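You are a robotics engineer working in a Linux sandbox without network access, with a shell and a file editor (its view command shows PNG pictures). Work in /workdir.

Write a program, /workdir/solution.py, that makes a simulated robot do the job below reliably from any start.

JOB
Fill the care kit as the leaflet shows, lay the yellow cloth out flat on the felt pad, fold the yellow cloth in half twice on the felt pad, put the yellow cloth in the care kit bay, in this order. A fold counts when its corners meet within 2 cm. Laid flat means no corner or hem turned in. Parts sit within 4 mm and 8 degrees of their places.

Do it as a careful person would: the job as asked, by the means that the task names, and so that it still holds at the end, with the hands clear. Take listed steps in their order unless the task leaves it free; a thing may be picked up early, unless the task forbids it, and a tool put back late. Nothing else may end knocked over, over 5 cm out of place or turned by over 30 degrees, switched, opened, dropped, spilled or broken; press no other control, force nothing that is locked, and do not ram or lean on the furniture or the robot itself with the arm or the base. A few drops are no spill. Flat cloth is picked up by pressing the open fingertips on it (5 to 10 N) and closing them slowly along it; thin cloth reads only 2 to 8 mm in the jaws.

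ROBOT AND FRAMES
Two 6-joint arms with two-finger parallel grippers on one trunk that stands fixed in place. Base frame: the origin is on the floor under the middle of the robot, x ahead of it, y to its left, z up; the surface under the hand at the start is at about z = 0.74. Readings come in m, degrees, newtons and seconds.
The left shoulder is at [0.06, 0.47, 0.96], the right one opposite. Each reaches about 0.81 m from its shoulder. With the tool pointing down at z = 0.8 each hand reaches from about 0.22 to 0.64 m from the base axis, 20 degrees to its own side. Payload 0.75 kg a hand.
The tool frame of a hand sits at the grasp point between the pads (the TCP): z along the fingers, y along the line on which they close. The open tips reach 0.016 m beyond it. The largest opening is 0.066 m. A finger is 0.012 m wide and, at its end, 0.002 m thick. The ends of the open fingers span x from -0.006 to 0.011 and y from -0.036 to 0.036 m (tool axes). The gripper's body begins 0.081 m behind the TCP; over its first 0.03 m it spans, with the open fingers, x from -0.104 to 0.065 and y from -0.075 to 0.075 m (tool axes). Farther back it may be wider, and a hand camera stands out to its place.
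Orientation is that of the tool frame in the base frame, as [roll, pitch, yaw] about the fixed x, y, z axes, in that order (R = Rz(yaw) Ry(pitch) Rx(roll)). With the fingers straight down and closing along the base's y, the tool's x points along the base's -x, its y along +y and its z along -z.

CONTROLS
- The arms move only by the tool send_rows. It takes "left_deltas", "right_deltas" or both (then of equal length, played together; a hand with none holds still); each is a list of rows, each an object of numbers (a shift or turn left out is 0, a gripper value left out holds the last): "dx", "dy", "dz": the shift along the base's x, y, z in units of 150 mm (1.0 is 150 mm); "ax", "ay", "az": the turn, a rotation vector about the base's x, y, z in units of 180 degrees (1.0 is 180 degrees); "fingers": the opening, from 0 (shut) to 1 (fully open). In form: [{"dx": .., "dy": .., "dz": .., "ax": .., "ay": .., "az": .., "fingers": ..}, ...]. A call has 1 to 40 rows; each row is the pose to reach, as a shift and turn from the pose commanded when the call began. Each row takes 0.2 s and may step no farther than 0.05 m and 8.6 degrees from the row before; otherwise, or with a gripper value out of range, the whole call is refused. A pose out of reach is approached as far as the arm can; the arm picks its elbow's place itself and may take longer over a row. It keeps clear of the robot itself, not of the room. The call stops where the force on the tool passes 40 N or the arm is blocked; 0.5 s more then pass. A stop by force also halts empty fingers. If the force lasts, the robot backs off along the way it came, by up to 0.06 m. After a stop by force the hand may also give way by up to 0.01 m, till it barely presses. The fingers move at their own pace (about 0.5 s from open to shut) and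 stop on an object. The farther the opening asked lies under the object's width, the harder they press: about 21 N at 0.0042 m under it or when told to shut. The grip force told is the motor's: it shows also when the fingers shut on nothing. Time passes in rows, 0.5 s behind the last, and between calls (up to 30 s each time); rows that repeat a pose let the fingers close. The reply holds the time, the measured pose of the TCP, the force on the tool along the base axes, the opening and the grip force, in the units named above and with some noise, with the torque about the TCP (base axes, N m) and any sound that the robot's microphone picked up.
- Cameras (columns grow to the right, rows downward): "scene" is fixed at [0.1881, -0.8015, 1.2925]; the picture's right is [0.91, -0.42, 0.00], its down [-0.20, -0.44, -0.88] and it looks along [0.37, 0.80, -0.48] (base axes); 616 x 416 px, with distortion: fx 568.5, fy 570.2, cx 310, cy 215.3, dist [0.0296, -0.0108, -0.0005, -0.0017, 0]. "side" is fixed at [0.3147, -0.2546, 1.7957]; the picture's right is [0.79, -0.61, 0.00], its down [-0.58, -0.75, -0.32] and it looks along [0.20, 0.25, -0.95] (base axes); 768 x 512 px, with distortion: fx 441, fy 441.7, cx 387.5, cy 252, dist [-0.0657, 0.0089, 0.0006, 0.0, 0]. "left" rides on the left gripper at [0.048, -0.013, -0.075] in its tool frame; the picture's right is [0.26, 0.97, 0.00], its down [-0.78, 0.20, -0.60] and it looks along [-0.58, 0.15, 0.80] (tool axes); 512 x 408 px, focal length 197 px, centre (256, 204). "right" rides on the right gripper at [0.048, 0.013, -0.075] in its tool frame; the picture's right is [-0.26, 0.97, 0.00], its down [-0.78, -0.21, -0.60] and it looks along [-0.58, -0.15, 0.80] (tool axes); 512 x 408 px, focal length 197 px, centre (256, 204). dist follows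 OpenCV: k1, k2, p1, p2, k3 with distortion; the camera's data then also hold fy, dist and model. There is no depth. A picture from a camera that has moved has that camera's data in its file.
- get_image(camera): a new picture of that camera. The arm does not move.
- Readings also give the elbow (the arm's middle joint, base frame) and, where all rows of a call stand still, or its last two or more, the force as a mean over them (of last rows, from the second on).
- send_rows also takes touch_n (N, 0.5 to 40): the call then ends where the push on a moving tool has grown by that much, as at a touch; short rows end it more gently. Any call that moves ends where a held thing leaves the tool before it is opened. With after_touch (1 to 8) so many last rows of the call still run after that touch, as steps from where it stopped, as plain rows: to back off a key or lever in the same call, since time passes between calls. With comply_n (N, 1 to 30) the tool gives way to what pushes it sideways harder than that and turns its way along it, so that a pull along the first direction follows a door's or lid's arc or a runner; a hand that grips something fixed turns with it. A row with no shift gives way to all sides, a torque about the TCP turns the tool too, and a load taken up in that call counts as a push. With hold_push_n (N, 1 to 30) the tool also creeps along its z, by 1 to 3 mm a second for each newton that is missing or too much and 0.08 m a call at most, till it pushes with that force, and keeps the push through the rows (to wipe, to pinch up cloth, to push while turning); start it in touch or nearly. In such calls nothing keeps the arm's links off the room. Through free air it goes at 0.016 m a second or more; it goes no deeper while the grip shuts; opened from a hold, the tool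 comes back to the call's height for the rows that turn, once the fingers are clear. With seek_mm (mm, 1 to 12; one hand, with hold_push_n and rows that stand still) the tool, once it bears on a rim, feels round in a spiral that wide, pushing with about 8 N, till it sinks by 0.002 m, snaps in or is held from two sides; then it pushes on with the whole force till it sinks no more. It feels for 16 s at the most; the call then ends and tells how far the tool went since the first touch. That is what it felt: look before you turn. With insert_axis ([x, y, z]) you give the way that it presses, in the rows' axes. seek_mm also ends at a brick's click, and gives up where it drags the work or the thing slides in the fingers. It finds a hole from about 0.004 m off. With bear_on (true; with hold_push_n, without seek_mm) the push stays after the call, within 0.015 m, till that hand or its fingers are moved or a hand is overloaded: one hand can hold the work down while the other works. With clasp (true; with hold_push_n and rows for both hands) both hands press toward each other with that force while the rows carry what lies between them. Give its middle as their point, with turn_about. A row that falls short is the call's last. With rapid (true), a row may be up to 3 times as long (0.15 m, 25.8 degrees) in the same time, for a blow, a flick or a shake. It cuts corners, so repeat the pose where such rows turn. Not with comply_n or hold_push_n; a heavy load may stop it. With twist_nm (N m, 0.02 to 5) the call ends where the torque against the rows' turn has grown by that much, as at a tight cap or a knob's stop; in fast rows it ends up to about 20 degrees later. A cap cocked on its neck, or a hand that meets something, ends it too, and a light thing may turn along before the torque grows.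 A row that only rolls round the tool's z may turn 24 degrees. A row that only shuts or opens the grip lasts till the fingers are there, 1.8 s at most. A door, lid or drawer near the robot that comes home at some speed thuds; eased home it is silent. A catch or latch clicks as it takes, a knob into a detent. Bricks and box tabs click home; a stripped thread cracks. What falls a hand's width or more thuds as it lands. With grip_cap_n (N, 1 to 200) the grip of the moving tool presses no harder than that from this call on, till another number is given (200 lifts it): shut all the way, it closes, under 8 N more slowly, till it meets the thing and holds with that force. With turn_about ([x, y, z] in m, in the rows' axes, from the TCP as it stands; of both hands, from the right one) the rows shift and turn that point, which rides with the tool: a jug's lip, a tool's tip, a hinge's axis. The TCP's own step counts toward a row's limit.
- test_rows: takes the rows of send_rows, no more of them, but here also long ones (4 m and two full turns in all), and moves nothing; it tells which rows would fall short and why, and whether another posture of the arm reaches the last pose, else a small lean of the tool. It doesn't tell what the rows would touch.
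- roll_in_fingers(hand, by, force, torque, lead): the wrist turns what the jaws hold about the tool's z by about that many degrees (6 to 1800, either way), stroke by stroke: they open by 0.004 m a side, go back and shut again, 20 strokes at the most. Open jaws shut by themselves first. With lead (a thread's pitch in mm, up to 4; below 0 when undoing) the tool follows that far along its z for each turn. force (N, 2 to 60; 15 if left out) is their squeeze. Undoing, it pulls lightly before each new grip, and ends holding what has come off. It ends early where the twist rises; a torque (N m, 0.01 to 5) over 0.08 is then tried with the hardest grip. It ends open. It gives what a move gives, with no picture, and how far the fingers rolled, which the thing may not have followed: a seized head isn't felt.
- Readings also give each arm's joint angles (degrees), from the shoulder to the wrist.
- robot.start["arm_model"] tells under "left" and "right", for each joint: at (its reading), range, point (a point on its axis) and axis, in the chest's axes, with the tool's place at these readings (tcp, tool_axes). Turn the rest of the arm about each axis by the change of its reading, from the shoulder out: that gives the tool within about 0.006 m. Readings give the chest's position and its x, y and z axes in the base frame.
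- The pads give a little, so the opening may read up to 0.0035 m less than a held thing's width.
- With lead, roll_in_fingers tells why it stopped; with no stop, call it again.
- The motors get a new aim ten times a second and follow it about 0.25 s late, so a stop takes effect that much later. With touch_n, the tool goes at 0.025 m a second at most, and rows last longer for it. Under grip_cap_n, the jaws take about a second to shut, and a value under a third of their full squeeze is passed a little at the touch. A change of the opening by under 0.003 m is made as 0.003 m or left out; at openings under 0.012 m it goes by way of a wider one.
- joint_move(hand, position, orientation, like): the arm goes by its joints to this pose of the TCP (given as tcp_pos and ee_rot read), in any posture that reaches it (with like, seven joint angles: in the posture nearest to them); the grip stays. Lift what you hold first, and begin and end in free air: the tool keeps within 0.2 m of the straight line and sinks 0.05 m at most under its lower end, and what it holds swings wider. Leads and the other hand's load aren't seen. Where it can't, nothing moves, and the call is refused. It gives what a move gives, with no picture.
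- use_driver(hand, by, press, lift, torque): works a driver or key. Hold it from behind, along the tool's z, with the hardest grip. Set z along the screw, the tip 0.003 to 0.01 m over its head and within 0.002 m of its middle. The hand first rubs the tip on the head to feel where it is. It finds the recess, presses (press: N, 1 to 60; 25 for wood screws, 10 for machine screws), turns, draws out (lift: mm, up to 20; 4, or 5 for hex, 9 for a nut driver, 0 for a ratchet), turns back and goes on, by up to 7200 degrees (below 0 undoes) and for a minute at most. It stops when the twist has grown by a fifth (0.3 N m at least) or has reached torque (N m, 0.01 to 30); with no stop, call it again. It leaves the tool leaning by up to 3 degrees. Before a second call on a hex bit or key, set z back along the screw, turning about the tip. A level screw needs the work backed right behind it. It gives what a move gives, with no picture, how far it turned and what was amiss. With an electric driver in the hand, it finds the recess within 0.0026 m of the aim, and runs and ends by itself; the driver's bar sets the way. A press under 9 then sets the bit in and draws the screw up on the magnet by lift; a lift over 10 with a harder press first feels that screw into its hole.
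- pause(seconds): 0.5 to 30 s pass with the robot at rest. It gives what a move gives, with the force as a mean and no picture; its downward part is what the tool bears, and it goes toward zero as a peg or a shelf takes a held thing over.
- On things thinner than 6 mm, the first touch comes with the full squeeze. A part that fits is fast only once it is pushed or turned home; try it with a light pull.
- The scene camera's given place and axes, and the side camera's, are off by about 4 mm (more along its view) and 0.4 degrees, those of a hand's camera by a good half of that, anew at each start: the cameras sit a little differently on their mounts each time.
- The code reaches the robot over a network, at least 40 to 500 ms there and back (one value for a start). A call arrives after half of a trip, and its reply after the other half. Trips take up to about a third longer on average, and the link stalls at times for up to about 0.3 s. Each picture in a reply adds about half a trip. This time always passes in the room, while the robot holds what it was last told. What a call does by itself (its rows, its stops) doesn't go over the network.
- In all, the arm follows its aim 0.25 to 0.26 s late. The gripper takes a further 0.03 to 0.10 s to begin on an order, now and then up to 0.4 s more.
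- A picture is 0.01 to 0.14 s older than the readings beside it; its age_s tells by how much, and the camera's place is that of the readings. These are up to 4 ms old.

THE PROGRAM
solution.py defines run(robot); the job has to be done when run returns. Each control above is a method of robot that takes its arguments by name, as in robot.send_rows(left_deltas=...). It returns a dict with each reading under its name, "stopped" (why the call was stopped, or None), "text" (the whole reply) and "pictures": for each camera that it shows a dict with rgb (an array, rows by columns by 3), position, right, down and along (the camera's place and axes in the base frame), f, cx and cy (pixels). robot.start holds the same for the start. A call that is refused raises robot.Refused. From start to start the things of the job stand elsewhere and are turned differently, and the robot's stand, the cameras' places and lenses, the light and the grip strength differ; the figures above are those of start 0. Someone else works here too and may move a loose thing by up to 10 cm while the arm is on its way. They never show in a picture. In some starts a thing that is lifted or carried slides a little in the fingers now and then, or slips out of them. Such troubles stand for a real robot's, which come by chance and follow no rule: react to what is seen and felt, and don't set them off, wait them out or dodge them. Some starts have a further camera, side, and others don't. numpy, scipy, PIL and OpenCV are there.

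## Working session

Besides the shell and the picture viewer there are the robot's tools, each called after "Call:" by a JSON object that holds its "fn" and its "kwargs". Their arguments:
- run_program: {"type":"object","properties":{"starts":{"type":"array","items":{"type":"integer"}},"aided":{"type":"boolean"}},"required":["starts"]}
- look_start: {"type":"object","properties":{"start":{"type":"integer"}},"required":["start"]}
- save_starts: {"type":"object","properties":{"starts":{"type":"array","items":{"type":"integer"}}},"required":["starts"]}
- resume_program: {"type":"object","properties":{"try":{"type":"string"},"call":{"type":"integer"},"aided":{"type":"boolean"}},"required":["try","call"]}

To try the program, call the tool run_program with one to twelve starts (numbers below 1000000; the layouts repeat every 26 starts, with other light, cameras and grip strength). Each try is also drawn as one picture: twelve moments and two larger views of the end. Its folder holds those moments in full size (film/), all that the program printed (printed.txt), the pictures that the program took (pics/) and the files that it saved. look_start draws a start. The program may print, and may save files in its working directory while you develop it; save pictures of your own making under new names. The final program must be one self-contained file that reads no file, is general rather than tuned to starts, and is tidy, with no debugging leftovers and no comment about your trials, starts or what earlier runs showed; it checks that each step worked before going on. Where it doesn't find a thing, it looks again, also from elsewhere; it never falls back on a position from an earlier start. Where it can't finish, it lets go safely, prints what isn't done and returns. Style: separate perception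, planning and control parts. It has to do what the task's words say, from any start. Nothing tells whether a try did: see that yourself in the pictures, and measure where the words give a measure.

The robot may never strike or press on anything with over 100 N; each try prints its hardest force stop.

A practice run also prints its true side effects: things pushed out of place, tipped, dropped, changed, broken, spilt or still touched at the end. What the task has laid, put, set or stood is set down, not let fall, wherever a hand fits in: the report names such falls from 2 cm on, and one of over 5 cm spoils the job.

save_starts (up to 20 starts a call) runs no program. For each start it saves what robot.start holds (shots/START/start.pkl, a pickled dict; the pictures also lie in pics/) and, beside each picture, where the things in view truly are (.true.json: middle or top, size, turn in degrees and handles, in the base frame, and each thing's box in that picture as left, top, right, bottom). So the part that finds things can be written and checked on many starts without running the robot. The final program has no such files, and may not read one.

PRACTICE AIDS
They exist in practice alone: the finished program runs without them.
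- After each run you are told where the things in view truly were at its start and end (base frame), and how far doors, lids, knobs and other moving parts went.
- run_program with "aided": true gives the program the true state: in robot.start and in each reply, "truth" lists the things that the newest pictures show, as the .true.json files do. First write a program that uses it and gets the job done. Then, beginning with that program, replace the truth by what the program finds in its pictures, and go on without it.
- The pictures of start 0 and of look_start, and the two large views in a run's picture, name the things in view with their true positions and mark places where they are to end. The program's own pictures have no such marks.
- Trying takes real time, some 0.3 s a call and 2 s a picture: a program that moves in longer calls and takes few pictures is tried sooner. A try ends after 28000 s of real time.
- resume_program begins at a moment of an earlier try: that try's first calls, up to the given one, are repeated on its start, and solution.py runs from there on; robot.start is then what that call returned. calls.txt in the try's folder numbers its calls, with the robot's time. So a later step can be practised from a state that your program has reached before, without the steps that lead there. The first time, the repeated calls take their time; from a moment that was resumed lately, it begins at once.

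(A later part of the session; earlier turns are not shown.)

```bash
cd /workdir; cat dev/src/b_models.py
```

```text
# ======================================================================================
# Models: the shapes and colours of the things of the job, and of the gripper
# ======================================================================================

TABLE = 0.74
TABLE_TOP = np.array([[0.24, -0.58, TABLE], [0.92, -0.58, TABLE], [0.92, 0.60, TABLE], [0.24, 0.60, TABLE]])
TABLE_COLOUR = np.array([120.0, 150.0, 176.0])

# Mean and spread of log(red / green), log(blue / green) and log(brightness), with the table at TABLE_COLOUR.
MATERIALS = {
    "table": ([-0.20, 0.15, 5.02], [0.030, 0.022, 0.20]),
    "felt": ([-0.02, -0.01, 4.70], [0.028, 0.028, 0.15]),
    "wood": ([0.20, -0.31, 5.12], [0.080, 0.075, 0.33]),
    "cork": ([0.16, -0.29, 5.10], [0.060, 0.090, 0.33]),
    "paper": ([0.00, -0.03, 5.42], [0.030, 0.040, 0.17]),
    "label": ([0.00, -0.03, 5.00], [0.035, 0.035, 0.42]),
    "cloth": ([0.19, -0.91, 5.02], [0.055, 0.200, 0.25]),
    "amber": ([0.42, -0.40, 4.35], [0.170, 0.300, 0.35]),
    "black": ([-0.02, -0.02, 3.95], [0.050, 0.050, 0.40]),
    "lid": ([-0.38, -0.16, 4.62], [0.110, 0.060, 0.28]),
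    "steel": ([-0.11, 0.06, 4.62], [0.080, 0.070, 0.25]),
    "handle": ([0.40, -0.28, 4.28], [0.110, 0.160, 0.25]),
    "brass": ([0.19, -0.62, 4.55], [0.080, 0.180, 0.20]),
    "bristle": ([0.04, -0.17, 5.28], [0.050, 0.090, 0.25]),
    "green": ([-0.22, -0.20, 4.85], [0.045, 0.035, 0.30]),
    "cream": ([0.04, -0.24, 5.12], [0.045, 0.100, 0.35]),
    "orange": ([0.47, -0.60, 4.70], [0.100, 0.150, 0.35]),
    "red": ([0.68, -0.17, 4.35], [0.170, 0.090, 0.35]),
}


@dataclass
class Outline:
    """Points on edges. `contrast` weighs the colours so that they rise toward an edge's left, seen
    from above; where it is zero, any change of colour counts."""

    points: np.ndarray
    along: np.ndarray
    contrast: np.ndarray

    def where(self, keep):
        return Outline(self.points[keep], self.along[keep], self.contrast[keep])

    @staticmethod
    def of_lines(corners, spacing, contrast=(0, 0, 0)):
        points, along = [], []
        for a, b in zip(corners[:-1], corners[1:]):
            count = max(1, round(np.linalg.norm(b - a) / spacing))
            points += [a + (b - a) * (i + 1) / (count + 1) for i in range(count)]
            along += [unit(b - a)] * count
        return Outline(np.array(points), np.array(along), np.tile(np.array(contrast, float), (len(points), 1)))

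    @staticmethod
    def join(outlines):
        return Outline(*[np.vstack([getattr(o, name) for o in outlines]) for name in ("points", "along", "contrast")])


@dataclass
class Solid:
    """An upright prism. `half` is (radius,) or the half sides of a rectangle."""

    material: str
    bottom: float
    top: float
    half: tuple
    centre: tuple = (0.0, 0.0)

    @property
    def round(self):
        return len(self.half) == 1

    def rim(self, height):
        """The corners round the prism, anticlockwise, the first one repeated."""
        if self.round:
            angles = np.linspace(0, 2 * np.pi, 41)
            corners = self.half[0] * np.c_[np.cos(angles), np.sin(angles)]
        else:
            corners = np.array([[1, 1], [-1, 1], [-1, -1], [1, -1], [1, 1]]) * self.half
        return np.c_[corners + self.centre, np.full(len(corners), height)]

    def distance(self, points):
        flat = np.abs(points[..., :2] - self.centre)
        if self.round:
            side = np.hypot(flat[..., 0], flat[..., 1]) - self.half[0]
        else:
            side = np.maximum(flat[..., 0] - self.half[0], flat[..., 1] - self.half[1])
        end = np.maximum(self.bottom - points[..., 2], points[..., 2] - self.top)
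        return np.where((side > 0) & (end > 0), np.hypot(side, end), np.maximum(side, end))

    def skin(self, spacing):
        """Patches of the surface: their middles, and their outward normals times their areas."""
        points, faces = [], []
        rim = self.rim(0)[::2] if self.round else self.rim(0)
        layers = max(1, round((self.top - self.bottom) / spacing))
        for a, b in zip(rim[:-1], rim[1:]):
            count = max(1, round(np.linalg.norm(b - a) / spacing))
            for i, j in itertools.product(range(count), range(layers)):
                height = self.bottom + (self.top - self.bottom) * (j + 0.5) / layers
                points.append(a + (b - a) * (i + 0.5) / count + UP * height)
                faces.append(np.cross(b - a, UP) / count * (self.top - self.bottom) / layers)
        sides = 2 * np.resize(self.half, 2)
        counts = np.maximum(2, np.round(sides / spacing)).astype(int)
        for cell in itertools.product(*map(range, counts)):
            place = ((np.array(cell) + 0.5) / counts - 0.5) * sides
            if not self.round or np.hypot(*place) < self.half[0]:
                points += [np.r_[place + self.centre, self.top], np.r_[place + self.centre, self.bottom]]
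                faces += [UP * np.prod(sides / counts), -UP * np.prod(sides / counts)]
        return np.array(points), np.array(faces)

    def outline(self, eye, spacing):
        """The edges and outlines that face an eye."""
        low, high = self.rim(self.bottom), self.rim(self.top)
        facing = (np.cross(np.diff(low, axis=0), UP) * (eye - low[:-1])).sum(1) > 0
        lines = []
        for i, (front, before) in enumerate(zip(facing, np.roll(facing, 1))):
            if front != before or (front and not self.round):
                lines.append([low[i], high[i]])
            if front or eye[2] < self.bottom:
                lines.append(low[i:i + 2])
            if front or eye[2] > self.top:
                lines.append(high[i:i + 2])
        return Outline.join([Outline.of_lines(np.array(line), spacing) for line in lines])


class Shape:
    """Solids stacked in a frame whose origin is the middle of the foot."""

    def __init__(self, solids, spacing=0.003, markings=None):
        self.solids, self.spacing, self.markings = solids, spacing, markings
        self.height = max(solid.top for solid in solids)
        self.radius = max(np.linalg.norm(solid.half) for solid in solids)
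        self.round = all(solid.round for solid in solids)
        self.corners = np.vstack([solid.rim(z) for solid in solids for z in (solid.bottom, solid.top)])
        self.skin = []
        for solid in solids:
            points, faces = solid.skin(spacing)
            bare = self.distance(points + 0.0005 * unit(faces)) > 0
            self.skin.append((solid.material, points[bare], faces[bare]))

    def distance(self, points):
        return np.min([solid.distance(points) for solid in self.solids], axis=0)

    def outline(self, eye):
        return self.markings or Outline.join([solid.outline(eye, self.spacing) for solid in self.solids])


@dataclass
class Thing:
    shape: Shape
    pose: Pose

    def distance(self, points):
        return self.shape.distance(self.pose.local(points))

    @property
    def middle(self):
        return self.pose.apply(UP * self.shape.height / 2)


@dataclass
class Part:
    """A part of the kit, held at `grip` over its foot. Its pocket is a hollow in the tray's frame,
    in which it stands turned by `turn`."""

    name: str
    shape: Shape
    grip: float
    pocket: Solid
    turn: float = 0.0
    swatch: tuple = None

    @property
    def symmetry(self):
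        """The least turn about its axis that leaves it as it was; zero for a round part."""
        half = self.shape.solids[0].half
        return 0.0 if self.shape.round else np.pi / 2 if half[0] == half[1] else np.pi

    @property
    def seat(self):
        return upright(*self.pocket.centre, self.pocket.bottom, self.turn)

    def width(self, azimuth):
        """What the fingers close on when they come from this azimuth."""
        half = next(solid.half for solid in self.shape.solids if solid.top >= self.grip)
        return 2 * (half[0] if self.shape.round else np.abs([np.sin(azimuth), np.cos(azimuth)]) @ half)


TRAY_HEIGHT = 0.026
BAY = Solid("wood", 0.006, TRAY_HEIGHT, (0.088, 0.088), (-0.054, 0.0))


def _pocket(u, v, depth, *half):
    return Solid("wood", TRAY_HEIGHT - depth, TRAY_HEIGHT, half, (u, v))


def _stick(colour, v, swatch):
    shape = Shape([Solid(colour, 0, 0.056, (0.007, 0.007))])
    return Part(f"{colour} filler stick", shape, 0.048, _pocket(0.068, v, 0.020, 0.0078, 0.0078), swatch=swatch)


# In the order of the leaflet. A stick's hole is the one beside the swatch of its colour.
PARTS = [
    Part("small oil bottle",
         Shape([Solid("amber", 0, 0.013, (0.017,)), Solid("label", 0.013, 0.046, (0.017,)),
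                Solid("amber", 0.046, 0.056, (0.017,)), Solid("amber", 0.056, 0.068, (0.012,)),
                Solid("black", 0.068, 0.086, (0.0105,))]),
         0.044, _pocket(0.116, 0.062, 0.018, 0.0179)),
    Part("beeswax tin",
         Shape([Solid("steel", 0, 0.015, (0.025,)), Solid("lid", 0.015, 0.024, (0.0255,))], 0.004),
         0.023, _pocket(0.116, 0.002, 0.010, 0.026)),
    Part("round wax dauber",
         Shape([Solid("handle", 0, 0.040, (0.012,)), Solid("brass", 0.040, 0.049, (0.012,)),
                Solid("bristle", 0.049, 0.073, (0.0128,))]),
         0.040, _pocket(0.116, -0.060, 0.018, 0.01285)),
    Part("cork rubbing block", Shape([Solid("cork", 0, 0.032, (0.025, 0.014))]),
         0.028, _pocket(0.064, -0.056, 0.014, 0.015, 0.026), turn=np.pi / 2),
    _stick("cream", 0.074, (0, 0.5, 0.5)),
    _stick("orange", 0.047, (0, -0.3, -0.7)),
    _stick("red", 0.020, (0, -0.8, -0.2)),
    _stick("black", -0.007, (-0.7, -0.3, 0)),
]


def _tray():
    body, darker = Solid("wood", 0, TRAY_HEIGHT, (0.150, 0.096)), (-0.5, -0.4, -0.1)
    lines = [Outline.of_lines(body.rim(TRAY_HEIGHT), 0.006, (1, 0, -0.3)),
             Outline.of_lines(BAY.rim(TRAY_HEIGHT), 0.007, darker)]
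    for part in PARTS:
        lines.append(Outline.of_lines(part.pocket.rim(TRAY_HEIGHT), 0.004, darker))
        if part.swatch:
            swatch = Solid("wood", 0, 0, (0.006, 0.008), (0.0483, part.pocket.centre[1]))
            lines.append(Outline.of_lines(swatch.rim(TRAY_HEIGHT), 0.004, part.swatch))
    return Shape([body], 0.012, Outline.join(lines))


def _pad():
    body = Solid("felt", 0, 0.003, (0.175, 0.185))
    return Shape([body], 0.02, Outline.of_lines(body.rim(body.top), 0.005, (0.3, -0.3, -1)))


TRAY = _tray()
PAD = _pad()
STICK_BLOCK = Shape([Solid("green", 0, 0.018, (0.048, 0.040))], 0.006)
STICK_FLOOR = 0.006       # of the holes in that block
LEAFLET = Shape([Solid("paper", 0, 0.297, (0.015, 0.21), (0.015, 0))], 0.02)
LEAFLET_LEAN = 27 * DEG

# One finger in the tool's frame, y counted from its inner face, as two convex pieces.
FINGER = [
    np.array([[7.3, 0.9, 17.3], [7.3, 3, 17.3], [-1.2, 0, 15.5], [-27.9, 7.8, -53.4], [18.1, 6.6, -37.4],
              [14, 14, -14], [19, 19, -30], [-28, 20, -53]]) / 1000,
    np.array([[18, 6.6, -37], [21, 19, -31], [22, 27, -35], [23, 36, -44], [24, 40, -56], [22, 7, -62],
              [-28, 7.8, -53], [-28, 60, -70], [-20, 8, -75]]) / 1000,
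]
# The straight edges of the right hand's open fingers that its camera sees against the room.
FINGER_EDGES = np.array([[[-1.2, 32.9, 15.5], [-28.0, 40.5, -53.4]], [[-1.3, -32.9, 15.5], [-27.8, -40.9, -53.4]],
                         [[7.5, 36.1, 17.4], [14.5, 47.2, -13.8]], [[7.5, -36.1, 17.4], [14.4, -47.1, -13.9]]]) / 1000
# The rest of the gripper, as boxes from corner to corner: rail, camera, counterweight and motor.
GRIPPER = np.array([[[-30, -75, -105], [30, 75, -76]], [[30, -32, -105], [66, 32, -72]],
                    [[-118, -25, -140], [-30, 25, -90]], [[-34, -34, -200], [34, 34, -105]]]) / 1000
FOREARM_RADIUS = 0.04
PADS = np.array([0.002, 0.0, 0.006])       # the point between the fingers that is laid on a part's axis
TIPS = np.array([0.003, 0.0, 0.0165])
OPENING = 0.066
```

```bash
cd /workdir; cat dev/src/c_perception.py
```

```text
# ======================================================================================
# Perception: pictures, and the fitting of shapes to their colours and edges
# ======================================================================================

RANDOM = np.random.default_rng(0)
ODD_COLOUR = 0.05      # the density of colours that no material explains


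def camera_pose(picture):
    axes = np.array([picture["right"], picture["down"], picture["along"]]).T
    return Pose(Rotation.from_matrix(axes).as_matrix(), np.array(picture["position"], float))


def sample(image, pixels):
    """An image's values at fractional pixels of any shape; zero outside it."""
    flat = pixels.reshape(-1, 2).astype(np.float32)
    padded = np.vstack([flat, np.zeros((-len(flat) % 1000, 2), np.float32)]).reshape(-1, 1000, 2)
    values = cv2.remap(image, padded, None, cv2.INTER_LINEAR)
    return values.reshape(padded.size // 2, -1)[:len(flat)].reshape(pixels.shape[:-1] + image.shape[2:])


def table_gain(rgb):
    """How much brighter than TABLE_COLOUR the table shows in a picture, by channel."""
    colours = rgb[::2, ::2].reshape(-1, 3).astype(float)
    blue = colours[(colours[:, 2] > 1.22 * colours[:, 0]) & (colours[:, 1] > colours[:, 0]) & (colours[:, 2] > 80)]
    return np.median(blue, axis=0) / TABLE_COLOUR if len(blue) > 500 else np.ones(3)


class View:
    """A picture with the camera's pose, in colours that are evened out by the gain."""

    def __init__(self, picture, pose, gain):
        self.pose = pose
        self.focal = np.array([picture["f"], picture.get("fy", picture["f"])])
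        self.centre = np.array([picture["cx"], picture["cy"]]) - 0.5
        rgb = np.ascontiguousarray(picture["rgb"])
        if "dist" in picture:
            matrix = np.vstack([np.c_[np.diag(self.focal), self.centre], UP])
            rgb = cv2.undistort(rgb, matrix, np.array(picture["dist"], float))
        self.rgb = (rgb / gain).astype(np.float32)
        self.clear = np.zeros(rgb.shape[:2], np.float32)
        self.clear[2:-2, 2:-2] = 1
        self.expect([])

    def project(self, points):
        return self.project_local(self.pose.local(points))

    def project_local(self, points):
        return points[..., :2] / np.maximum(points[..., 2:], 0.004) * self.focal + self.centre

    def rays(self, pixels):
        flat = (np.asarray(pixels) - self.centre) / self.focal
        return np.concatenate([flat, np.ones_like(flat[..., :1])], -1) @ self.pose.R.T

    def on_level(self, pixels, height):
        rays = self.rays(pixels)
        return self.pose.p + rays * (height - self.pose.p[2]) / np.minimum(rays[..., 2:], -1e-3)

    def paint(self, image, points, value, margin=0):
        """Fills the picture of the convex hull of points."""
        local = self.pose.local(points)
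        ahead, behind = local[local[:, 2] > 0.004], local[local[:, 2] <= 0.004]
        if len(ahead):
            a, b = ahead[:, None], behind[None]
            crossings = (a + (b - a) * (a[..., 2:] - 0.004) / (a[..., 2:] - b[..., 2:])).reshape(-1, 3)
            pixels = self.project_local(np.vstack([ahead, crossings]))
            hull = cv2.convexHull(np.round(pixels).astype(np.int32))
            cv2.fillConvexPoly(image, hull, value)
            if margin:
                cv2.polylines(image, [hull], True, value, 2 * margin)

    def hide_fingers(self, tool, gap):
        for piece, side in itertools.product(FINGER, (1, -1)):
            self.paint(self.clear, tool.apply((piece + [0, gap / 2, 0]) * [1, side, 1]), 0, margin=2)

    def likelihood(self, material):
        if material not in self._likelihoods:
            logs = np.log(cv2.GaussianBlur(self.rgb, (0, 0), 0.6) + 8)
            tone = np.dstack([logs[..., 0] - logs[..., 1], logs[..., 2] - logs[..., 1], np.log(self.rgb.mean(2) + 8)])
            mean, spread = np.array(MATERIALS[material], np.float32)
            misfit = (((tone - mean) / spread) ** 2).sum(2)
            self._likelihoods[material] = (1 + misfit / 7) ** -5 / (14 * spread.prod()) + np.float32(ODD_COLOUR)
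        return self._likelihoods[material]

    def expect(self, grounds, covers=()):
        """Tells what lies behind a thing that is looked for, and what may stand before it."""
        self.grounds, self.covers = list(grounds), list(covers)
        self._likelihoods, self._evidence = {}, {}

    def evidence(self, material):
        """By pixel, how much better a material explains the colour than what is expected there."""
        if "ground" not in self._evidence:
            ground, known = self.likelihood("table").copy(), np.zeros_like(self.clear)
            self.paint(known, TABLE_TOP, 1)
            for thing in self.grounds:
                area = np.zeros_like(known)
                self.paint(area, thing.pose.apply(thing.shape.corners), 1, margin=1)
                ground = np.where(area > 0, np.maximum(ground, self.likelihood(thing.shape.solids[0].material)), ground)
            for thing in self.covers:
                self.paint(known, thing.pose.apply(thing.shape.corners), 0)
            self.known, self._evidence["ground"] = known * self.clear, ground
        if material not in self._evidence:
            odds = np.log(self.likelihood(material) / self._evidence["ground"])
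            self._evidence[material] = np.dstack([np.clip(odds, -3, 5) * self.known, self.known])
        return self._evidence[material]

    def sees(self, points, things):
        """Which points are neither behind the fingers nor behind one of the things."""
        seen = (sample(self.clear, self.project(points)) > 0.99) & (self.pose.local(points)[:, 2] > 0.02)
        sight = points[:, None] + unit(self.pose.p - points)[:, None] * np.arange(0.003, 0.13, 0.004)[:, None]
        for thing in things:
            seen &= thing.distance(sight).min(1) > -0.0004
        return seen


def colour_match(views, shape, R, p, thin=1):
    """For many poses: the summed evidence for the shape, and the pixels that it was seen in."""
    total = np.zeros((len(p), 2))
    for view in views:
        turned = (view.pose.R.T @ R).astype(np.float32).swapaxes(-1, -2)
        origin = view.pose.local(p).astype(np.float32)[:, None]
        for material, points, faces in shape.skin:
            local = points[::thin].astype(np.float32) @ turned + origin
            facing = -(local * (faces[::thin].astype(np.float32) @ turned)).sum(-1)
            area = np.maximum(facing, 0) / np.maximum(local[..., 2], 0.03) ** 3 * view.focal.prod() * thin
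            total += np.einsum("ij,ijk->ik", area, sample(view.evidence(material), view.project_local(local)))
    return total.T


def climb(score, pose, basis, rounds=10, count=200):
    """Cross-entropy search for the nudge of a pose, within about `basis`, that scores best."""
    size = basis.shape[1]
    mean, spread = np.zeros(size), np.eye(size)
    for turn in range(rounds):
        draws = RANDOM.multivariate_normal(mean, spread, count)
        steps = draws @ basis.T
        scores = score(rot_exp(steps[:, :3]) @ pose.R, pose.p + steps[:, 3:], turn / rounds)
        best = draws[np.argsort(-scores * (1 - 0.002 * np.sign(scores) * (draws ** 2).sum(1)))[:count // 8]]
        mean, spread = best.mean(0), 0.75 * np.cov(best.T) + 0.25 * spread
    return mean


def fit_colours(views, thing, basis, thin=3):
    best = climb(lambda R, p, _: colour_match(views, thing.shape, R, p, thin)[0], thing.pose, basis)
    return Thing(thing.shape, thing.pose.nudged(basis @ best))


def colour_support(views, thing):
    """The mean evidence for a thing, and the number of pixels that it rests on."""
    evidence, pixels = colour_match(views, thing.shape, thing.pose.R[None], thing.pose.p[None])[:, 0]
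    return evidence / (pixels + 20), pixels


def edge_frames(view, points, along):
    """The pixels of edge points given in the camera's frame, and the edges' left normals there."""
    pixels = view.project_local(points)
    tangents = unit(view.project_local(points + 1e-3 * along) - pixels)
    return pixels, np.stack([tangents[..., 1], -tangents[..., 0]], -1)


def colour_rise(change, contrast):
    signed = np.any(contrast != 0, axis=-1)
    return np.where(signed, (change * contrast).sum(-1), np.linalg.norm(change, axis=-1) / 1.5)


def find_edges(view, outline, pose, reach):
    """For each point, its pixel, its normal, how far along that the edge lies, and whether there is one."""
    local = view.pose.inverse() @ pose
    pixels, normals = edge_frames(view, local.apply(outline.points), outline.along @ local.R.T)
    steps = np.arange(-reach - 1.25, reach + 1.3, 0.5)
    lines = pixels[:, None] + steps[:, None] * normals[:, None]
    aside = normals[:, None, ::-1] * [1, -1]
    profile = sum(sample(view.rgb, lines + k * aside) for k in (-1, 0, 1)) / 3
    rise = colour_rise(profile[:, 3:] - profile[:, :-3], outline.contrast[:, None])
    places = (steps[3:] + steps[:-3]) / 2
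    peak = np.argmax(rise[:, 1:-1] * np.exp(-0.5 * (places[1:-1] / reach) ** 2), axis=1) + 1
    before, best, after = (rise[np.arange(len(peak)), peak + k] for k in (-1, 0, 1))
    offsets = places[peak] + 0.25 * (before - after) / np.minimum(before - 2 * best + after, -1e-6)
    return pixels, normals, offsets, (best > 7) & (best >= before) & (best >= after)


@dataclass
class Fit:
    pose: Pose
    step: np.ndarray          # in units of the basis
    doubt: np.ndarray         # its covariance
    support: float            # the share of the visible outline that lies on edges
    count: int


def fit_edges(view, outline, pose, basis, reaches=(4, 3, 2, 2), step=None, noise=0.8):
    """Nudges a pose within about `basis` till its outline lies on the picture's edges."""
    size = basis.shape[1]
    step = np.zeros(size) if step is None else step
    if len(outline.points) < 5:
        return Fit(pose, np.zeros(size), np.eye(size), 0.0, 0)
    for reach in reaches:
        moved = pose.nudged(basis @ step)
        pixels, normals, offsets, found = find_edges(view, outline, moved, reach)
        points = moved.apply(outline.points)
        lateral = normals * view.focal
        gradient = np.c_[lateral, -(normals * (pixels - view.centre)).sum(1)] @ view.pose.R.T
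        gradient /= view.pose.local(points)[:, 2:]
        A = np.c_[np.cross(points - moved.p, gradient), gradient] @ basis
        change = np.zeros(size)
        for scale in reach * np.array([0.6, 0.4, 0.25, 0.25]):
            misses = offsets - A @ change
            weights = found / (1 + (misses / scale) ** 2) / noise ** 2
            doubt = np.linalg.inv(A.T * weights @ A + np.eye(size))
            change = doubt @ (A.T * weights @ offsets - step)
        step = step + change
    hits = found & (np.abs(offsets - A @ change) < 0.8)
    return Fit(pose.nudged(basis @ step), step, doubt, hits.mean(), hits.sum())


def seek_edges(view, outline, pose, basis, blur=4.0):
    """A rough step toward the picture's edges, from too far off for `fit_edges`."""
    outline = outline.where(slice(None, None, 1 + len(outline.points) // 300))

    def score(R, p, progress):
        width = max(1.0, blur * (1 - progress))
        smooth = cv2.GaussianBlur(view.rgb, (0, 0), width)
        turned = (view.pose.R.T @ R).swapaxes(-1, -2)
        pixels, normals = edge_frames(view, outline.points @ turned + view.pose.local(p)[:, None], outline.along @ turned)
        change = sample(smooth, pixels + width * normals) - sample(smooth, pixels - width * normals)
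        return (np.tanh(colour_rise(change, outline.contrast) / 25) * sample(view.clear, pixels)).sum(1)

    return climb(score, pose, basis, rounds=12, count=320)


def visible_outline(view, thing, others=()):
    outline = thing.shape.outline(thing.pose.local(view.pose.p))
    return outline.where(view.sees(thing.pose.apply(outline.points), [thing, *others]))


def search(views, shape, rests, spacing, turns, area=None):
    """The best pose of a shape on the table. `rests` are its ways to lie there, as poses over the origin."""
    low, high = area if area is not None else ([0.30, -0.54], [0.84, 0.54])
    places = np.stack(np.meshgrid(*[np.arange(a, b + spacing, spacing) for a, b in zip(low, high)], [0]), -1)
    places = places.reshape(-1, 3)
    thin = max(1, sum(len(points) for _, points, _ in shape.skin) // 70) | 1
    candidates = []
    for rest, turn in itertools.product(rests, turns):
        pose = upright(0, 0, 0, turn) @ rest
        scores = colour_match(views, shape, pose.R[None], places + pose.p, thin)[0]
        candidates.append((scores.max(), pose.shifted(places[np.argmax(scores)])))
    things = []
    for _, pose in sorted(candidates, key=lambda candidate: -candidate[0])[:3]:
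        basis = freedom(pose, [UP * 0.25], np.eye(3)[:2] * spacing, pivot=Thing(shape, pose).middle)
        things.append(fit_colours(views, Thing(shape, pose), basis))
    return max(things, key=lambda thing: np.prod(colour_support(views, thing)))


class Calibration:
    """A Kalman filter over what is not known of the arms, and over the places of the tray and the pad.

    Each arm has constant joint offsets, play that changes with its posture, and its camera's seat."""

    SPREADS = {"offsets": np.array([1.5, 1.5, 2.0, 3.0, 3.0, 3.0]) * DEG,
               "play": np.array([0.08, 0.10, 0.12, 0.2, 0.2, 0.2]) * DEG,
               "seat": np.r_[np.full(3, 0.25 * DEG), np.full(3, 0.003)]}
    LOOSE = np.array([8 * DEG, 0.03, 0.03])

    def __init__(self, hands, landmarks):
        sizes = [((hand, kind), 6) for hand in hands for kind in self.SPREADS] + [(name, 3) for name in landmarks]
        ends = np.cumsum([size for _, size in sizes])
        self.at = {key: slice(end - size, end) for (key, size), end in zip(sizes, ends)}
        self.state = np.zeros(ends[-1])
        self.doubt = np.diag(np.concatenate([self.SPREADS.get(key[1], self.LOOSE) for key, _ in sizes]) ** 2)

    def offsets(self, hand):
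        return self.state[self.at[hand, "offsets"]] + self.state[self.at[hand, "play"]]

    def seat(self, hand):
        return self.state[self.at[hand, "seat"]]

    def landmark(self, name):
        yaw, x, y = self.state[self.at[name]]
        return upright(x, y, TABLE, yaw)

    def loosen(self, key, spread, kept=1.0):
        at = self.at[key]
        self.state[at] *= kept
        self.doubt[at] *= kept
        self.doubt[:, at] *= kept
        self.doubt[at, at] += np.diag(np.square(spread))

    def place(self, name, pose):
        self.loosen(name, self.LOOSE, kept=0)
        self.state[self.at[name]] = pose.yaw, pose.p[0], pose.p[1]

    def moved(self, hand, angle):
        kept = np.exp(-angle / (40 * DEG))
        self.loosen((hand, "play"), self.SPREADS["play"] * np.sqrt(1 - kept ** 2), kept)

    def effects(self, eye, pose, landmark=None):
        """How each unknown moves a thing in the sight of a hand's camera; without a landmark, the hand itself."""
        axes, points, R, _ = eye.kin.chain(eye.posture)
        J = np.zeros((6, len(self.state)))
        J[:, self.at[eye.hand, "seat"]] = -freedom(pose, R.T, R.T, pivot=eye.camera.p)
        if landmark:
            joints = -np.vstack([axes.T, np.cross(axes, pose.p - points).T])
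            J[:, self.at[eye.hand, "offsets"]] = J[:, self.at[eye.hand, "play"]] = joints
            J[:, self.at[landmark]] = sliding(pose, 1, 1)
        return J

    def basis(self, J):
        return np.linalg.cholesky(J @ self.doubt @ J.T + 1e-12 * np.eye(6))

    def learn(self, J, step, doubt=None):
        gain = self.doubt @ np.linalg.solve(self.basis(J), J).T
        self.state += gain @ step
        if doubt is not None:
            self.doubt -= gain @ (np.eye(6) - doubt) @ gain.T


class Hand:
    """Where a hand and its camera truly are, by its readings and the calibration."""

    def __init__(self, link, hand, calibration):
        start = link.robot.start
        self.link, self.hand, self.calibration = link, hand, calibration
        self.kin = Kinematics(start["arm_model"][hand], np.array(start["chest position"]))
        self.mount = self._read_pose().inverse() @ camera_pose(start["pictures"][hand])
        self.gain = None
        self.last_look = self.joints

    def _read_pose(self):
        readings = self.link.readings
        rotation = Rotation.from_euler("xyz", readings[self.hand + "_ee_rot"], degrees=True)
        return Pose(rotation.as_matrix(), np.array(readings[self.hand + "_tcp_pos"]))

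    @property
    def joints(self):
        """The joint readings, sharpened by the finer reading of the tool's place."""
        q = np.array(self.link.readings[self.hand + "_joint angles"])[Kinematics.JOINTS] * DEG
        weights = np.repeat([1 / (0.1 * DEG), 1 / 0.00015], 3)
        A = np.vstack([self.kin.jacobian(q) * weights[:, None], np.eye(6) / (0.04 * DEG)])
        b = np.r_[self.kin.forward(q).step_to(self._read_pose()) * weights, np.zeros(6)]
        return q + np.linalg.lstsq(A, b, rcond=None)[0]

    @property
    def offsets(self):
        return self.calibration.offsets(self.hand)

    @property
    def posture(self):
        return self.joints + self.offsets

    @property
    def pose(self):
        return self.kin.forward(self.posture)

    @property
    def seat(self):
        return self.mount.nudged(self.calibration.seat(self.hand))

    @property
    def camera(self):
        return self.pose @ self.seat

    @property
    def gap(self):
        return self.link.readings[self.hand + "_finger_gap"]

    def look(self):
        picture = self.link.picture(self.hand)
        self.calibration.moved(self.hand, np.abs(self.joints - self.last_look).max())
        self.last_look = self.joints
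        if self.gain is None:
            self.gain = table_gain(picture["rgb"])
        view = View(picture, self.camera, self.gain)
        view.hide_fingers(self.pose, self.gap)
        return view

    def register_fingers(self, view):
        """Finds the camera's seat from a picture of the open fingers. Tells whether they were made out."""
        mirror = [1, np.sign(self.mount.p[1]), 1]
        outline = Outline.join([Outline.of_lines(edge * mirror, 0.001) for edge in FINGER_EDGES])
        view.clear[:] = 1
        for rough in (True, False):
            J = self.calibration.effects(self, self.pose)
            basis = self.calibration.basis(J)
            step = seek_edges(view, outline, self.pose, basis) if rough else None
            fit = fit_edges(view, outline, self.pose, basis, step=step, noise=1.5)
            if fit.support > 0.6:
                self.calibration.learn(J, fit.step, None if rough else fit.doubt)
                view.pose = self.camera
        view.hide_fingers(self.pose, self.gap)
        return fit.support > 0.6

    def register(self, view, name, shape, others=(), rough=False):
        """Corrects the calibration, and the view's pose with it, by a landmark. Tells whether that was seen."""
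        before = self.calibration.state.copy()
        for stage in ("colours", "outline", "edges", "last")[0 if rough else 3:]:
            thing = Thing(shape, self.calibration.landmark(name))
            J = self.calibration.effects(self, thing.pose, name)
            basis, outline = self.calibration.basis(J), visible_outline(view, thing, others)
            if len(outline.points) < 30:
                break
            if stage == "colours":
                step = climb(lambda R, p, _: colour_match([view], shape, R, p, 3)[0], thing.pose, 1.5 * basis) * 1.5
            elif stage == "outline":
                step = seek_edges(view, outline, thing.pose, 0.5 * basis) * 0.5
            else:
                fit = fit_edges(view, outline, thing.pose, basis)
                step = fit.step
                self.fit = fit
                if stage == "last" and fit.support > 0.6 and step @ step < 40:
                    self.calibration.learn(J, step, fit.doubt)
                    view.pose = self.camera
                    return True
            self.calibration.learn(J, step)
            view.pose = self.camera
        self.calibration.state = before
        view.pose = self.camera
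        return False
```

```bash
cd /workdir; cat dev/src/d_planning.py dev/src/e_control.py; cat dev/t15.py dev/build.py dev/rec.py dev/off.py dev/common.py
```

```text
# ======================================================================================
# Planning: clearances, grasps and places to look from
# ======================================================================================

CLEAR_HEIGHT = TABLE + 0.115      # over everything on the table but the leaflet


def _wireframe(corners, spacing):
    """Points on all lines between corners."""
    points = [np.linspace(a, b, int(np.linalg.norm(b - a) / spacing) + 2) for a, b in itertools.combinations(corners, 2)]
    points = np.vstack(points)
    return points[np.unique(np.round(points / spacing), axis=0, return_index=True)[1]]


FINGER_POINTS = np.vstack([FINGER[0], _wireframe(FINGER[0], 0.005), _wireframe(FINGER[1][:6], 0.012)])
BODY_POINTS = np.vstack([_wireframe(np.array(list(itertools.product(*box.T))), 0.022) for box in GRIPPER]
                        + [list(itertools.product(*box.T)) for box in GRIPPER])


def finger_points(gap):
    return np.vstack([(FINGER_POINTS + [0, gap / 2, 0]) * [1, side, 1] for side in (1, -1)])


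def room(points, things):
    """How far points are from the table and the things."""
    free = points[..., 2] - TABLE
    for thing in things:
        near = np.linalg.norm(points - thing.middle, axis=-1) < np.hypot(thing.shape.radius, thing.shape.height / 2) + 0.07
        free[near] = np.minimum(free[near], thing.distance(points[near]))
    return np.minimum(free, 0.07)


def clearance(kin, postures, gap, things, target=None):
    """For each posture, how far the arm keeps from the things. The fingers may be close to the target."""
    _, joints, R, tcp = kin.chain(postures)
    around = [*things, target] if target else things
    fingers = room(finger_points(gap) @ R.swapaxes(-1, -2) + tcp[:, None], things).min(1)
    body = room(BODY_POINTS @ R.swapaxes(-1, -2) + tcp[:, None], around).min(1)
    forearm = room(np.linspace(joints[:, 2], joints[:, 3], 8, axis=1), around).min(1) - FOREARM_RADIUS
    return np.min([fingers, body - 0.004, forearm], axis=0)


def lowest(pose, gap=OPENING, held=None):
    """The height of the lowest point of the gripper and of a thing that it holds."""
    points = [finger_points(gap), BODY_POINTS] + ([held.pose.apply(held.shape.corners)] if held else [])
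    return pose.apply(np.vstack(points))[:, 2].min()


def aloft(pose, held=None):
    """The pose raised till the hand can travel over everything."""
    return pose.raised(max(0.0, CLEAR_HEIGHT - lowest(pose, held=held)))


def workable(kin, R, p):
    """For many poses: the handier posture, and how awkward it is (infinite where there is none)."""
    options, span = kin.postures(R, p)
    strain = (np.abs(options[..., 3]) / (70 * DEG)) ** 2 + (np.abs(options[..., 5]) / (140 * DEG)) ** 4
    strain += np.maximum(0, 30 - np.abs(options[..., 4]) / DEG) / 10
    strain += np.maximum(0, span - 0.57)[..., None] / 0.03
    strain[~kin.within_limits(options) | (span > kin.REACH)[..., None] | (np.abs(options[..., 4]) < 10 * DEG)] = np.inf
    choice = np.argmin(strain, axis=-1)
    rows = np.arange(len(choice))
    return options[rows, choice], strain[rows, choice]


@dataclass
class Grasp:
    """A way to hold a part: the tool's pose in the part's frame comes from `azimuth` and `lean`."""

    arm: object
    azimuth: float
    lean: float
    tool: Pose
    posture: np.ndarray
    gap: float
    cost: float


def grasps(arm, part, pose, things, spare):
    """All ways in which an arm can hold a part at a pose, the fingers open by up to `spare` beyond it."""
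    azimuths = np.arange(0, 360, 10 if part.shape.round else 90) * DEG
    ways = np.array(list(itertools.product(azimuths, np.arange(0, 81, 5) * DEG)))
    R = pose.R @ tool_rotation(*ways.T)
    p = pose.apply(UP * part.grip) - R @ PADS
    postures, costs = workable(arm.kin, R, p)
    raised, raised_costs = workable(arm.kin, R, p + UP * 0.11)
    costs += (np.maximum(0, np.abs(ways[:, 1] - 12 * DEG) - 8 * DEG) / (18 * DEG)) ** 2
    usable = np.isfinite(costs + raised_costs) & (np.abs(raised - postures).max(1) < 50 * DEG) & (np.abs(R[:, 2, 1]) < 0.2)
    found = []
    for width in {round(part.width(azimuth), 4) for azimuth in azimuths}:
        left = np.array([i for i in np.flatnonzero(usable) if round(part.width(ways[i, 0]), 4) == width], int)
        for extra in sorted({spare, min(spare, 0.010)}, reverse=True):
            gap = min(width + extra, OPENING)
            free = clearance(arm.kin, postures[left], gap, things, Thing(part.shape, pose)) if len(left) else np.zeros(0)
            fits = free > (0.003 if extra > 0.010 else 0.0012)
            for i, space in zip(left[fits], free[fits]):
                cost = costs[i] + max(0, 0.010 - space) / 0.006 + (extra < spare) + 15 * width
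                found.append(Grasp(arm, *ways[i], Pose(R[i], p[i]), postures[i], gap, cost))
            left = left[~fits]
    return found


def pair_up(part, picks, places):
    """The cheapest pick and place that hold the part in the same way, as (cost, pick, place), or None."""
    def best_by_hold(options):
        best = {}
        for option in sorted(options, key=lambda option: -option.cost):
            facing = round(option.azimuth / DEG) % round(part.symmetry / DEG) if part.symmetry else 0
            best[option.arm.hand, round(option.lean / DEG), facing] = option
        return best

    picks, places = best_by_hold(picks), best_by_hold(places)
    pairs = [(picks[hold].cost + places[hold].cost, picks[hold], places[hold]) for hold in picks.keys() & places.keys()]
    return min(pairs, key=lambda pair: pair[0], default=None)


PICK_SPARE, PLACE_SPARE = 0.022, 0.005


def plan_carry(arms, part, start, goal, things):
    """The next carry of a part toward its goal, as (pick, place, the pose that it is set down in).

    Where no one grasp does for both ends, the part is first stood on a free spot of the table."""
    picks = [grasp for arm in arms for grasp in grasps(arm, part, start, things, PICK_SPARE)]
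    places = [grasp for arm in arms for grasp in grasps(arm, part, goal, things, PLACE_SPARE)]
    if not picks or not places:
        return None
    direct = pair_up(part, picks, places)
    if direct and direct[0] < 16:
        return direct[1], direct[2], goal
    plans = [(direct[0] - 6, direct[1], direct[2], goal)] if direct else []
    first, second = (min(options, key=lambda grasp: grasp.cost).arm for options in (picks, places))
    spots = np.array(list(itertools.product(np.arange(0.30, 0.68, 0.02), np.arange(-0.46, 0.46, 0.02), [TABLE + 0.002])))
    space = np.min([thing.distance(spots) for thing in things], axis=0) - part.shape.radius
    stretch = np.max([np.linalg.norm(spots - arm.kin.shoulder, axis=1) for arm in (first, second)], axis=0)
    merit = np.where(space > 0.015, np.minimum(space, 0.07) - np.maximum(stretch, 0.55), -np.inf)
    for _ in range(4):
        spot = spots[np.argmax(merit)]
        merit[np.linalg.norm(spots - spot, axis=1) < 0.05] = -np.inf
        for yaw in np.arange(0, max(part.symmetry, 0.1), 22.5 * DEG):
            relay = upright(spot[0], spot[1], TABLE, yaw)
            there = pair_up(part, picks, grasps(first, part, relay, things, PICK_SPARE))
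            onward = there and pair_up(part, grasps(second, part, relay, things, PICK_SPARE), places)
            if onward:
                plans.append((there[0] + onward[0], there[1], there[2], relay))
    return min(plans, key=lambda plan: plan[0])[1:] if plans else None


def viewpoint(arm, target, distance, turn=0.0, lean=5 * DEG, things=()):
    """A posture, near the wished one, whose camera sees a target over the fingers."""
    outward = target - arm.kin.shoulder
    ways = np.array(list(itertools.product(np.arange(-120, 121, 10) * DEG, np.arange(-20, 71, 5) * DEG,
                                           distance * np.array([0.8, 0.9, 1, 1.15, 1.3, 1.6, 2]))))
    R = tool_rotation(np.arctan2(outward[1], outward[0]) + ways[:, 0], ways[:, 1])
    sight = arm.mount.R @ unit([0, -0.45, 1])
    p = target - R @ arm.mount.p - (R @ sight) * ways[:, 2:]
    postures, costs = workable(arm.kin, R, p)
    costs = 0.3 * costs + ((ways[:, 0] - turn) / 0.4) ** 2 + ((ways[:, 1] - lean) / 0.25) ** 2
    costs += (np.log(ways[:, 2] / distance) / 0.15) ** 2
    for i in np.argsort(costs)[:np.isfinite(costs).sum()]:
        if lowest(Pose(R[i], p[i])) > CLEAR_HEIGHT and clearance(arm.kin, postures[i:i + 1], OPENING, things)[0] > 0.025:
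            return postures[i]
    return None


def route(kin, start, end, things, held=None):
    """The postures to swing through so that the arm, and what it holds, stay clear of the things."""
    def free(a, b):
        postures = np.linspace(a, b, int(np.abs(b - a).max() / (4 * DEG)) + 3)
        space = clearance(kin, postures, OPENING, things)
        if held:
            _, _, R, tcp = kin.chain(postures)
            load = held.pose.apply(held.shape.corners[::3]) @ R.swapaxes(-1, -2) + tcp[:, None]
            space = np.minimum(space, room(load, things).min(1))
        return space.min() - min(0.015, space[0] - 0.002, space[-1] - 0.002)

    if free(start, end) >= 0:
        return [end]
    lifts = itertools.product(np.arange(0, 31, 6) * DEG, np.arange(-20, 21, 10) * DEG)
    vias = [(start + end) / 2 + [0, -shoulder, elbow, 0, 0, 0] for shoulder, elbow in lifts]
    vias = [via for via in vias if kin.within_limits(via) and via[2] > kin.crook + 15 * DEG]
    return [max(vias, key=lambda via: min(0, free(start, via), free(via, end))), end]


# ======================================================================================
# Control: one arm, moved to true poses in spite of its soft joints and their friction
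# ======================================================================================


class Interrupted(Exception):
    """The robot ended a motion early."""


class Link:
    """The robot's controls, with its newest readings."""

    def __init__(self, robot):
        self.robot = robot
        self.readings = robot.start

    def call(self, control, **arguments):
        self.readings = getattr(self.robot, control)(**arguments)
        return self.readings["stopped"]

    def picture(self, camera):
        return self.robot.get_image(camera=camera)["pictures"][camera]


class Arm(Hand):
    """Moves a hand. `aim` is the commanded posture, which leads the true one by sag and friction."""

    SAG = np.array([0, 0.175, 0.155, 1.1, 0.6, 0]) * DEG              # per N m of the links' weight
    GIVE = np.array([0.175, 0.175, 0.155, 1.1, 0.6, 1.1]) * DEG       # per N m of load
    FRICTION = np.array([0.15, 0.11, 0.36, 0.17, 0.18, 0.13]) * DEG
    LOADED_FRICTION = np.array([0, 0.11, 0, 0, 0, 0]) * DEG           # per N m of the links' weight
    NEGLIGIBLE = np.array([0.02, 0.03, 0.04, 0.1, 0.1, 0.15]) * DEG

    def __init__(self, link, hand, calibration):
        super().__init__(link, hand, calibration)
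        self.aim = None
        self.way = np.zeros(6)

    def _lead(self, posture, way, push=None):
        """The command under which the joints come to rest at a posture, pushing with a force at the tips."""
        torque = -self.kin.gravity_torque(posture)
        friction = self.FRICTION + self.LOADED_FRICTION * np.abs(torque)
        aim = posture - self.offsets + self.SAG * torque + way * friction
        if push is not None:
            aim = aim + self.GIVE * (self.kin.jacobian(posture)[3:].T @ push)
        return aim

    def swing(self, posture):
        """Goes by the joints to a posture, through free air."""
        self.way = np.sign(posture - self.posture)
        aim = self._lead(posture, self.way)
        pose = self.kin.forward(aim)
        self.aim = None
        stopped = self.link.call(
            "joint_move", hand=self.hand, position=pose.p.tolist(), like=np.insert(aim / DEG, 2, 0).tolist(),
            orientation=Rotation.from_matrix(pose.R).as_euler("xyz", degrees=True).tolist())
        if stopped:
            raise Interrupted(stopped)
        self.aim = aim

    def _send(self, aims, gaps=None):
        """Sends commanded postures as rows, with rows put in where a step is too long."""
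        if self.aim is None:
            self.swing(self.posture)
        rows, last = [], self.aim
        for aim, gap in zip(aims, gaps or itertools.repeat(None)):
            step = self.kin.forward(last).step_to(self.kin.forward(aim))
            count = int(max(np.linalg.norm(step[:3]) / (7.5 * DEG), np.linalg.norm(step[3:]) / 0.044)) + 1
            rows += [(between, gap) for between in np.linspace(last, aim, count + 1)[1:]]
            last = aim
        for first in range(0, len(rows), 40):
            origin, self.aim, deltas = self.kin.forward(self.aim), None, []
            for aim, gap in rows[first:first + 40]:
                step = origin.step_to(self.kin.forward(aim)) / np.repeat([np.pi, 0.15], 3)
                deltas.append(dict(zip(["ax", "ay", "az", "dx", "dy", "dz"], step.tolist())))
                if gap is not None:
                    deltas[-1]["fingers"] = float(np.clip(gap / OPENING, 0, 1))
            stopped = self.link.call("send_rows", **{self.hand + "_deltas": deltas})
            if stopped:
                raise Interrupted(stopped)
            self.aim = aim

    def follow(self, postures, push=None, gap=None):
        """Passes through postures, one a row, leading each moving joint by its friction."""
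        aims, resting = [], self.posture
        for posture in postures:
            moving = np.abs(posture - resting) > self.NEGLIGIBLE
            self.way = np.sign(posture - resting) * moving
            resting = np.where(moving, posture, resting)
            aims.append(self._lead(posture, self.way, push))
        self._send(aims, [gap] * len(aims))

    def line(self, poses, pace):
        """The postures along straight lines through poses, at most `pace` apart."""
        postures, start, near = [], self.pose, self.posture
        for end in poses:
            step = start.step_to(end)
            count = int(max(np.linalg.norm(step[3:]) / pace, np.linalg.norm(step[:3]) / (6 * DEG))) + 1
            for share in np.arange(1, count + 1) / count:
                near = self.kin.inverse(start.nudged(step * share), near, reach=0.603, margin=1.5 * DEG)
                if near is None:
                    raise Interrupted("a pose on the way is out of reach")
                postures.append(near)
            start = end
        return postures

    def glide(self, *poses, pace=0.025, push=None, gap=None):
        self.follow(self.line(poses, pace), push, gap)

    def settle(self, pose, point=np.zeros(3), tolerance=0.0004, tries=4):
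        """Creeps up on a pose till a point of the tool is where that pose puts it."""
        goal = self.line([pose], 1.0)[-1]
        for _ in range(tries):
            now = self.pose
            miss = pose.apply(point) - now.apply(point)
            askew = np.linalg.norm(now.step_to(pose)[:3]) > 0.7 * DEG
            if np.hypot(*miss[:2]) < tolerance and abs(miss[2]) < 4 * tolerance and not askew:
                break
            change = goal - self.posture
            if not askew:
                axes, points, _, _ = self.kin.chain(self.posture)
                change = np.r_[np.linalg.solve(np.cross(axes, now.apply(point) - points)[:3].T, miss), 0, 0, 0]
            way = np.sign(change) * (np.abs(change) > self.NEGLIGIBLE)
            onward = (way == self.way) & (way != 0)
            aim = np.where(onward, self.aim + change, self._lead(self.posture + change, 0.75 * way))
            self.way = way
            self._send([aim, aim])

    def grip(self, *gaps):
        self._send([self.aim if self.aim is not None else self._lead(self.posture, 0)] * len(gaps), gaps)

    def rest(self):
        self.link.call("pause", seconds=0.5)
from off import *
import time
class A: pass
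S0=load(0); arms=[]
for h in('left','right'):
    a=A(); a.hand=h; a.kin=Kinematics(S0['arm_model'][h],np.array([0,0,.96])); arms.append(a)
print(len(FINGER_POINTS),len(BODY_POINTS))
for s in range(26):
    T=truth(s); t=T['care kit tray']; tray=upright(*t['centre'][:2],TABLE,(t['yaw']+90)*DEG); cc=T['yellow cloth']['centre']
    th={n:Thing(sh,upright(*T[n]['centre'][:2],T[n]['foot_top_z'][0],T[n]['yaw']*DEG)) for n,sh in [(p.name,p.shape) for p in PARTS]+[('wax stick block',STICK_BLOCK)] if n in T}
    th['tray']=Thing(TRAY,tray); th['pad']=Thing(PAD,upright(cc[0]+.015,cc[1]-.025,TABLE)); th['leaf']=Thing(LEAFLET,Pose(rot_y(LEAFLET_LEAN),np.array([.755,cc[1]-.025-.15,TABLE])))
    t0=time.time(); msg=f'{s:2d} '
    for p in PARTS:
        if p.name not in th: msg+='| ? '; continue
        goal=tray@p.seat; msg+='| '
        for k in range(3):
            r=plan_carry(arms,p,th[p.name].pose,goal,[t for n,t in th.items() if n!=p.name])
            if r is None: msg+='NONE '; break
            a,b,pose=r; msg+=f'{a.arm.hand[0]}{a.lean/DEG:.0f}:{a.cost+b.cost:.0f} '; th[p.name]=Thing(p.shape,pose)
            if pose is goal: break
        th[p.name]=Thing(p.shape,goal)
    print(msg,round(time.time()-t0,1))
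"""usage: build.py [dev main file]  -> dev/lib.py (always) and solution.py"""
import glob,sys
src=''.join(open(f).read() for f in sorted(glob.glob('/workdir/dev/src/[a-z]_*.py')))
open('/workdir/dev/lib.py','w').write(src)
if len(sys.argv)>1:
    open('/workdir/solution.py','w').write(src if sys.argv[1]=='final' else open('/workdir/dev/'+sys.argv[1]).read())
"""recording wrapper round the robot (development only)"""
import pickle,time,numpy as np
MODEL=pickle.load(open('/workdir/shots/0/start.pkl','rb'))['arm_model']
class Rec:
    def __init__(s,robot):
        s._r=robot; s.Refused=robot.Refused; s.start=robot.start; s.log=[]; s.n=0; s.truth={}; s.last={k:v for k,v in robot.start.items() if k!='pictures'}; s.t0=time.time(); s.tag=''
        s._t(robot.start)
    def _t(s,r):
        for t in r.get('truth') or []: s.truth[t['name']]=t
    def __getattr__(s,name):
        f=getattr(s._r,name)
        def g(**kw):
            s.n+=1; r=f(**kw); s._t(r)
            if name=='get_image':
                c=kw['camera']; s.log.append(dict(cam=c,pic=r['pictures'][c],read=s.last,truth=dict(s.truth),tag=s.tag,n=s.n))
            else: s.last={k:v for k,v in r.items() if k not in('pictures','truth')}
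            return r
        return g
    def done(s,**extra):
        pickle.dump(dict(start=s.start,log=s.log,**extra),open('log.pkl','wb')); print('real',round(time.time()-s.t0),'sim',s.last['clock'],'calls',s.n,'pics',len(s.log))
from common import *; from lib import *; import time
class FakeRobot: pass
class FakeLink:
    def __init__(s,D): s.robot=FakeRobot(); s.robot.start=D['start']; s.readings=D['start']
    def at(s,e): s.e=e; s.readings=e['read']
    def picture(s,c): return s.e['pic']
def draw(view,pts=(),col=(0,255,0),im=None,z=1):
    if im is None: im=cv2.resize(np.clip(view.rgb,0,255).astype(np.uint8),None,fx=z,fy=z,interpolation=cv2.INTER_CUBIC)
    for u in view.project(np.reshape(pts,(-1,3))):
        if abs(u).max()<5000: cv2.circle(im,tuple(int(round((a+.5)*z-.5)) for a in u),0,col,-1)
    return im
SURV=sorted(glob.glob('/workdir/runs/01[78]_*/log.pkl'))
import pickle, json, numpy as np, cv2, glob, os
def load(s):
    return pickle.load(open(f'/workdir/shots/{s}/start.pkl','rb'))
def truth(s):
    d={}
    for f in glob.glob(f'/workdir/shots/{s}/pics/*.true.json'):
        for t in json.load(open(f))['things']: d[t['name']]=t
    return d
def save(name,rgb): cv2.imwrite(f'/workdir/view/{name}.png',cv2.cvtColor(np.ascontiguousarray(rgb),cv2.COLOR_RGB2BGR))
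def sheet(ims,cols,size=None):
    if size: ims=[cv2.resize(i,size,interpolation=cv2.INTER_AREA) for i in ims]
    h=max(i.shape[0] for i in ims); w=max(i.shape[1] for i in ims)
    rows=(len(ims)+cols-1)//cols
    out=np.zeros((rows*h,cols*w,3),np.uint8)
    for k,i in enumerate(ims):
        if i.ndim==2: i=np.dstack([i]*3)
        out[(k//cols)*h:(k//cols)*h+i.shape[0],(k%cols)*w:(k%cols)*w+i.shape[1]]=i
    return out
```

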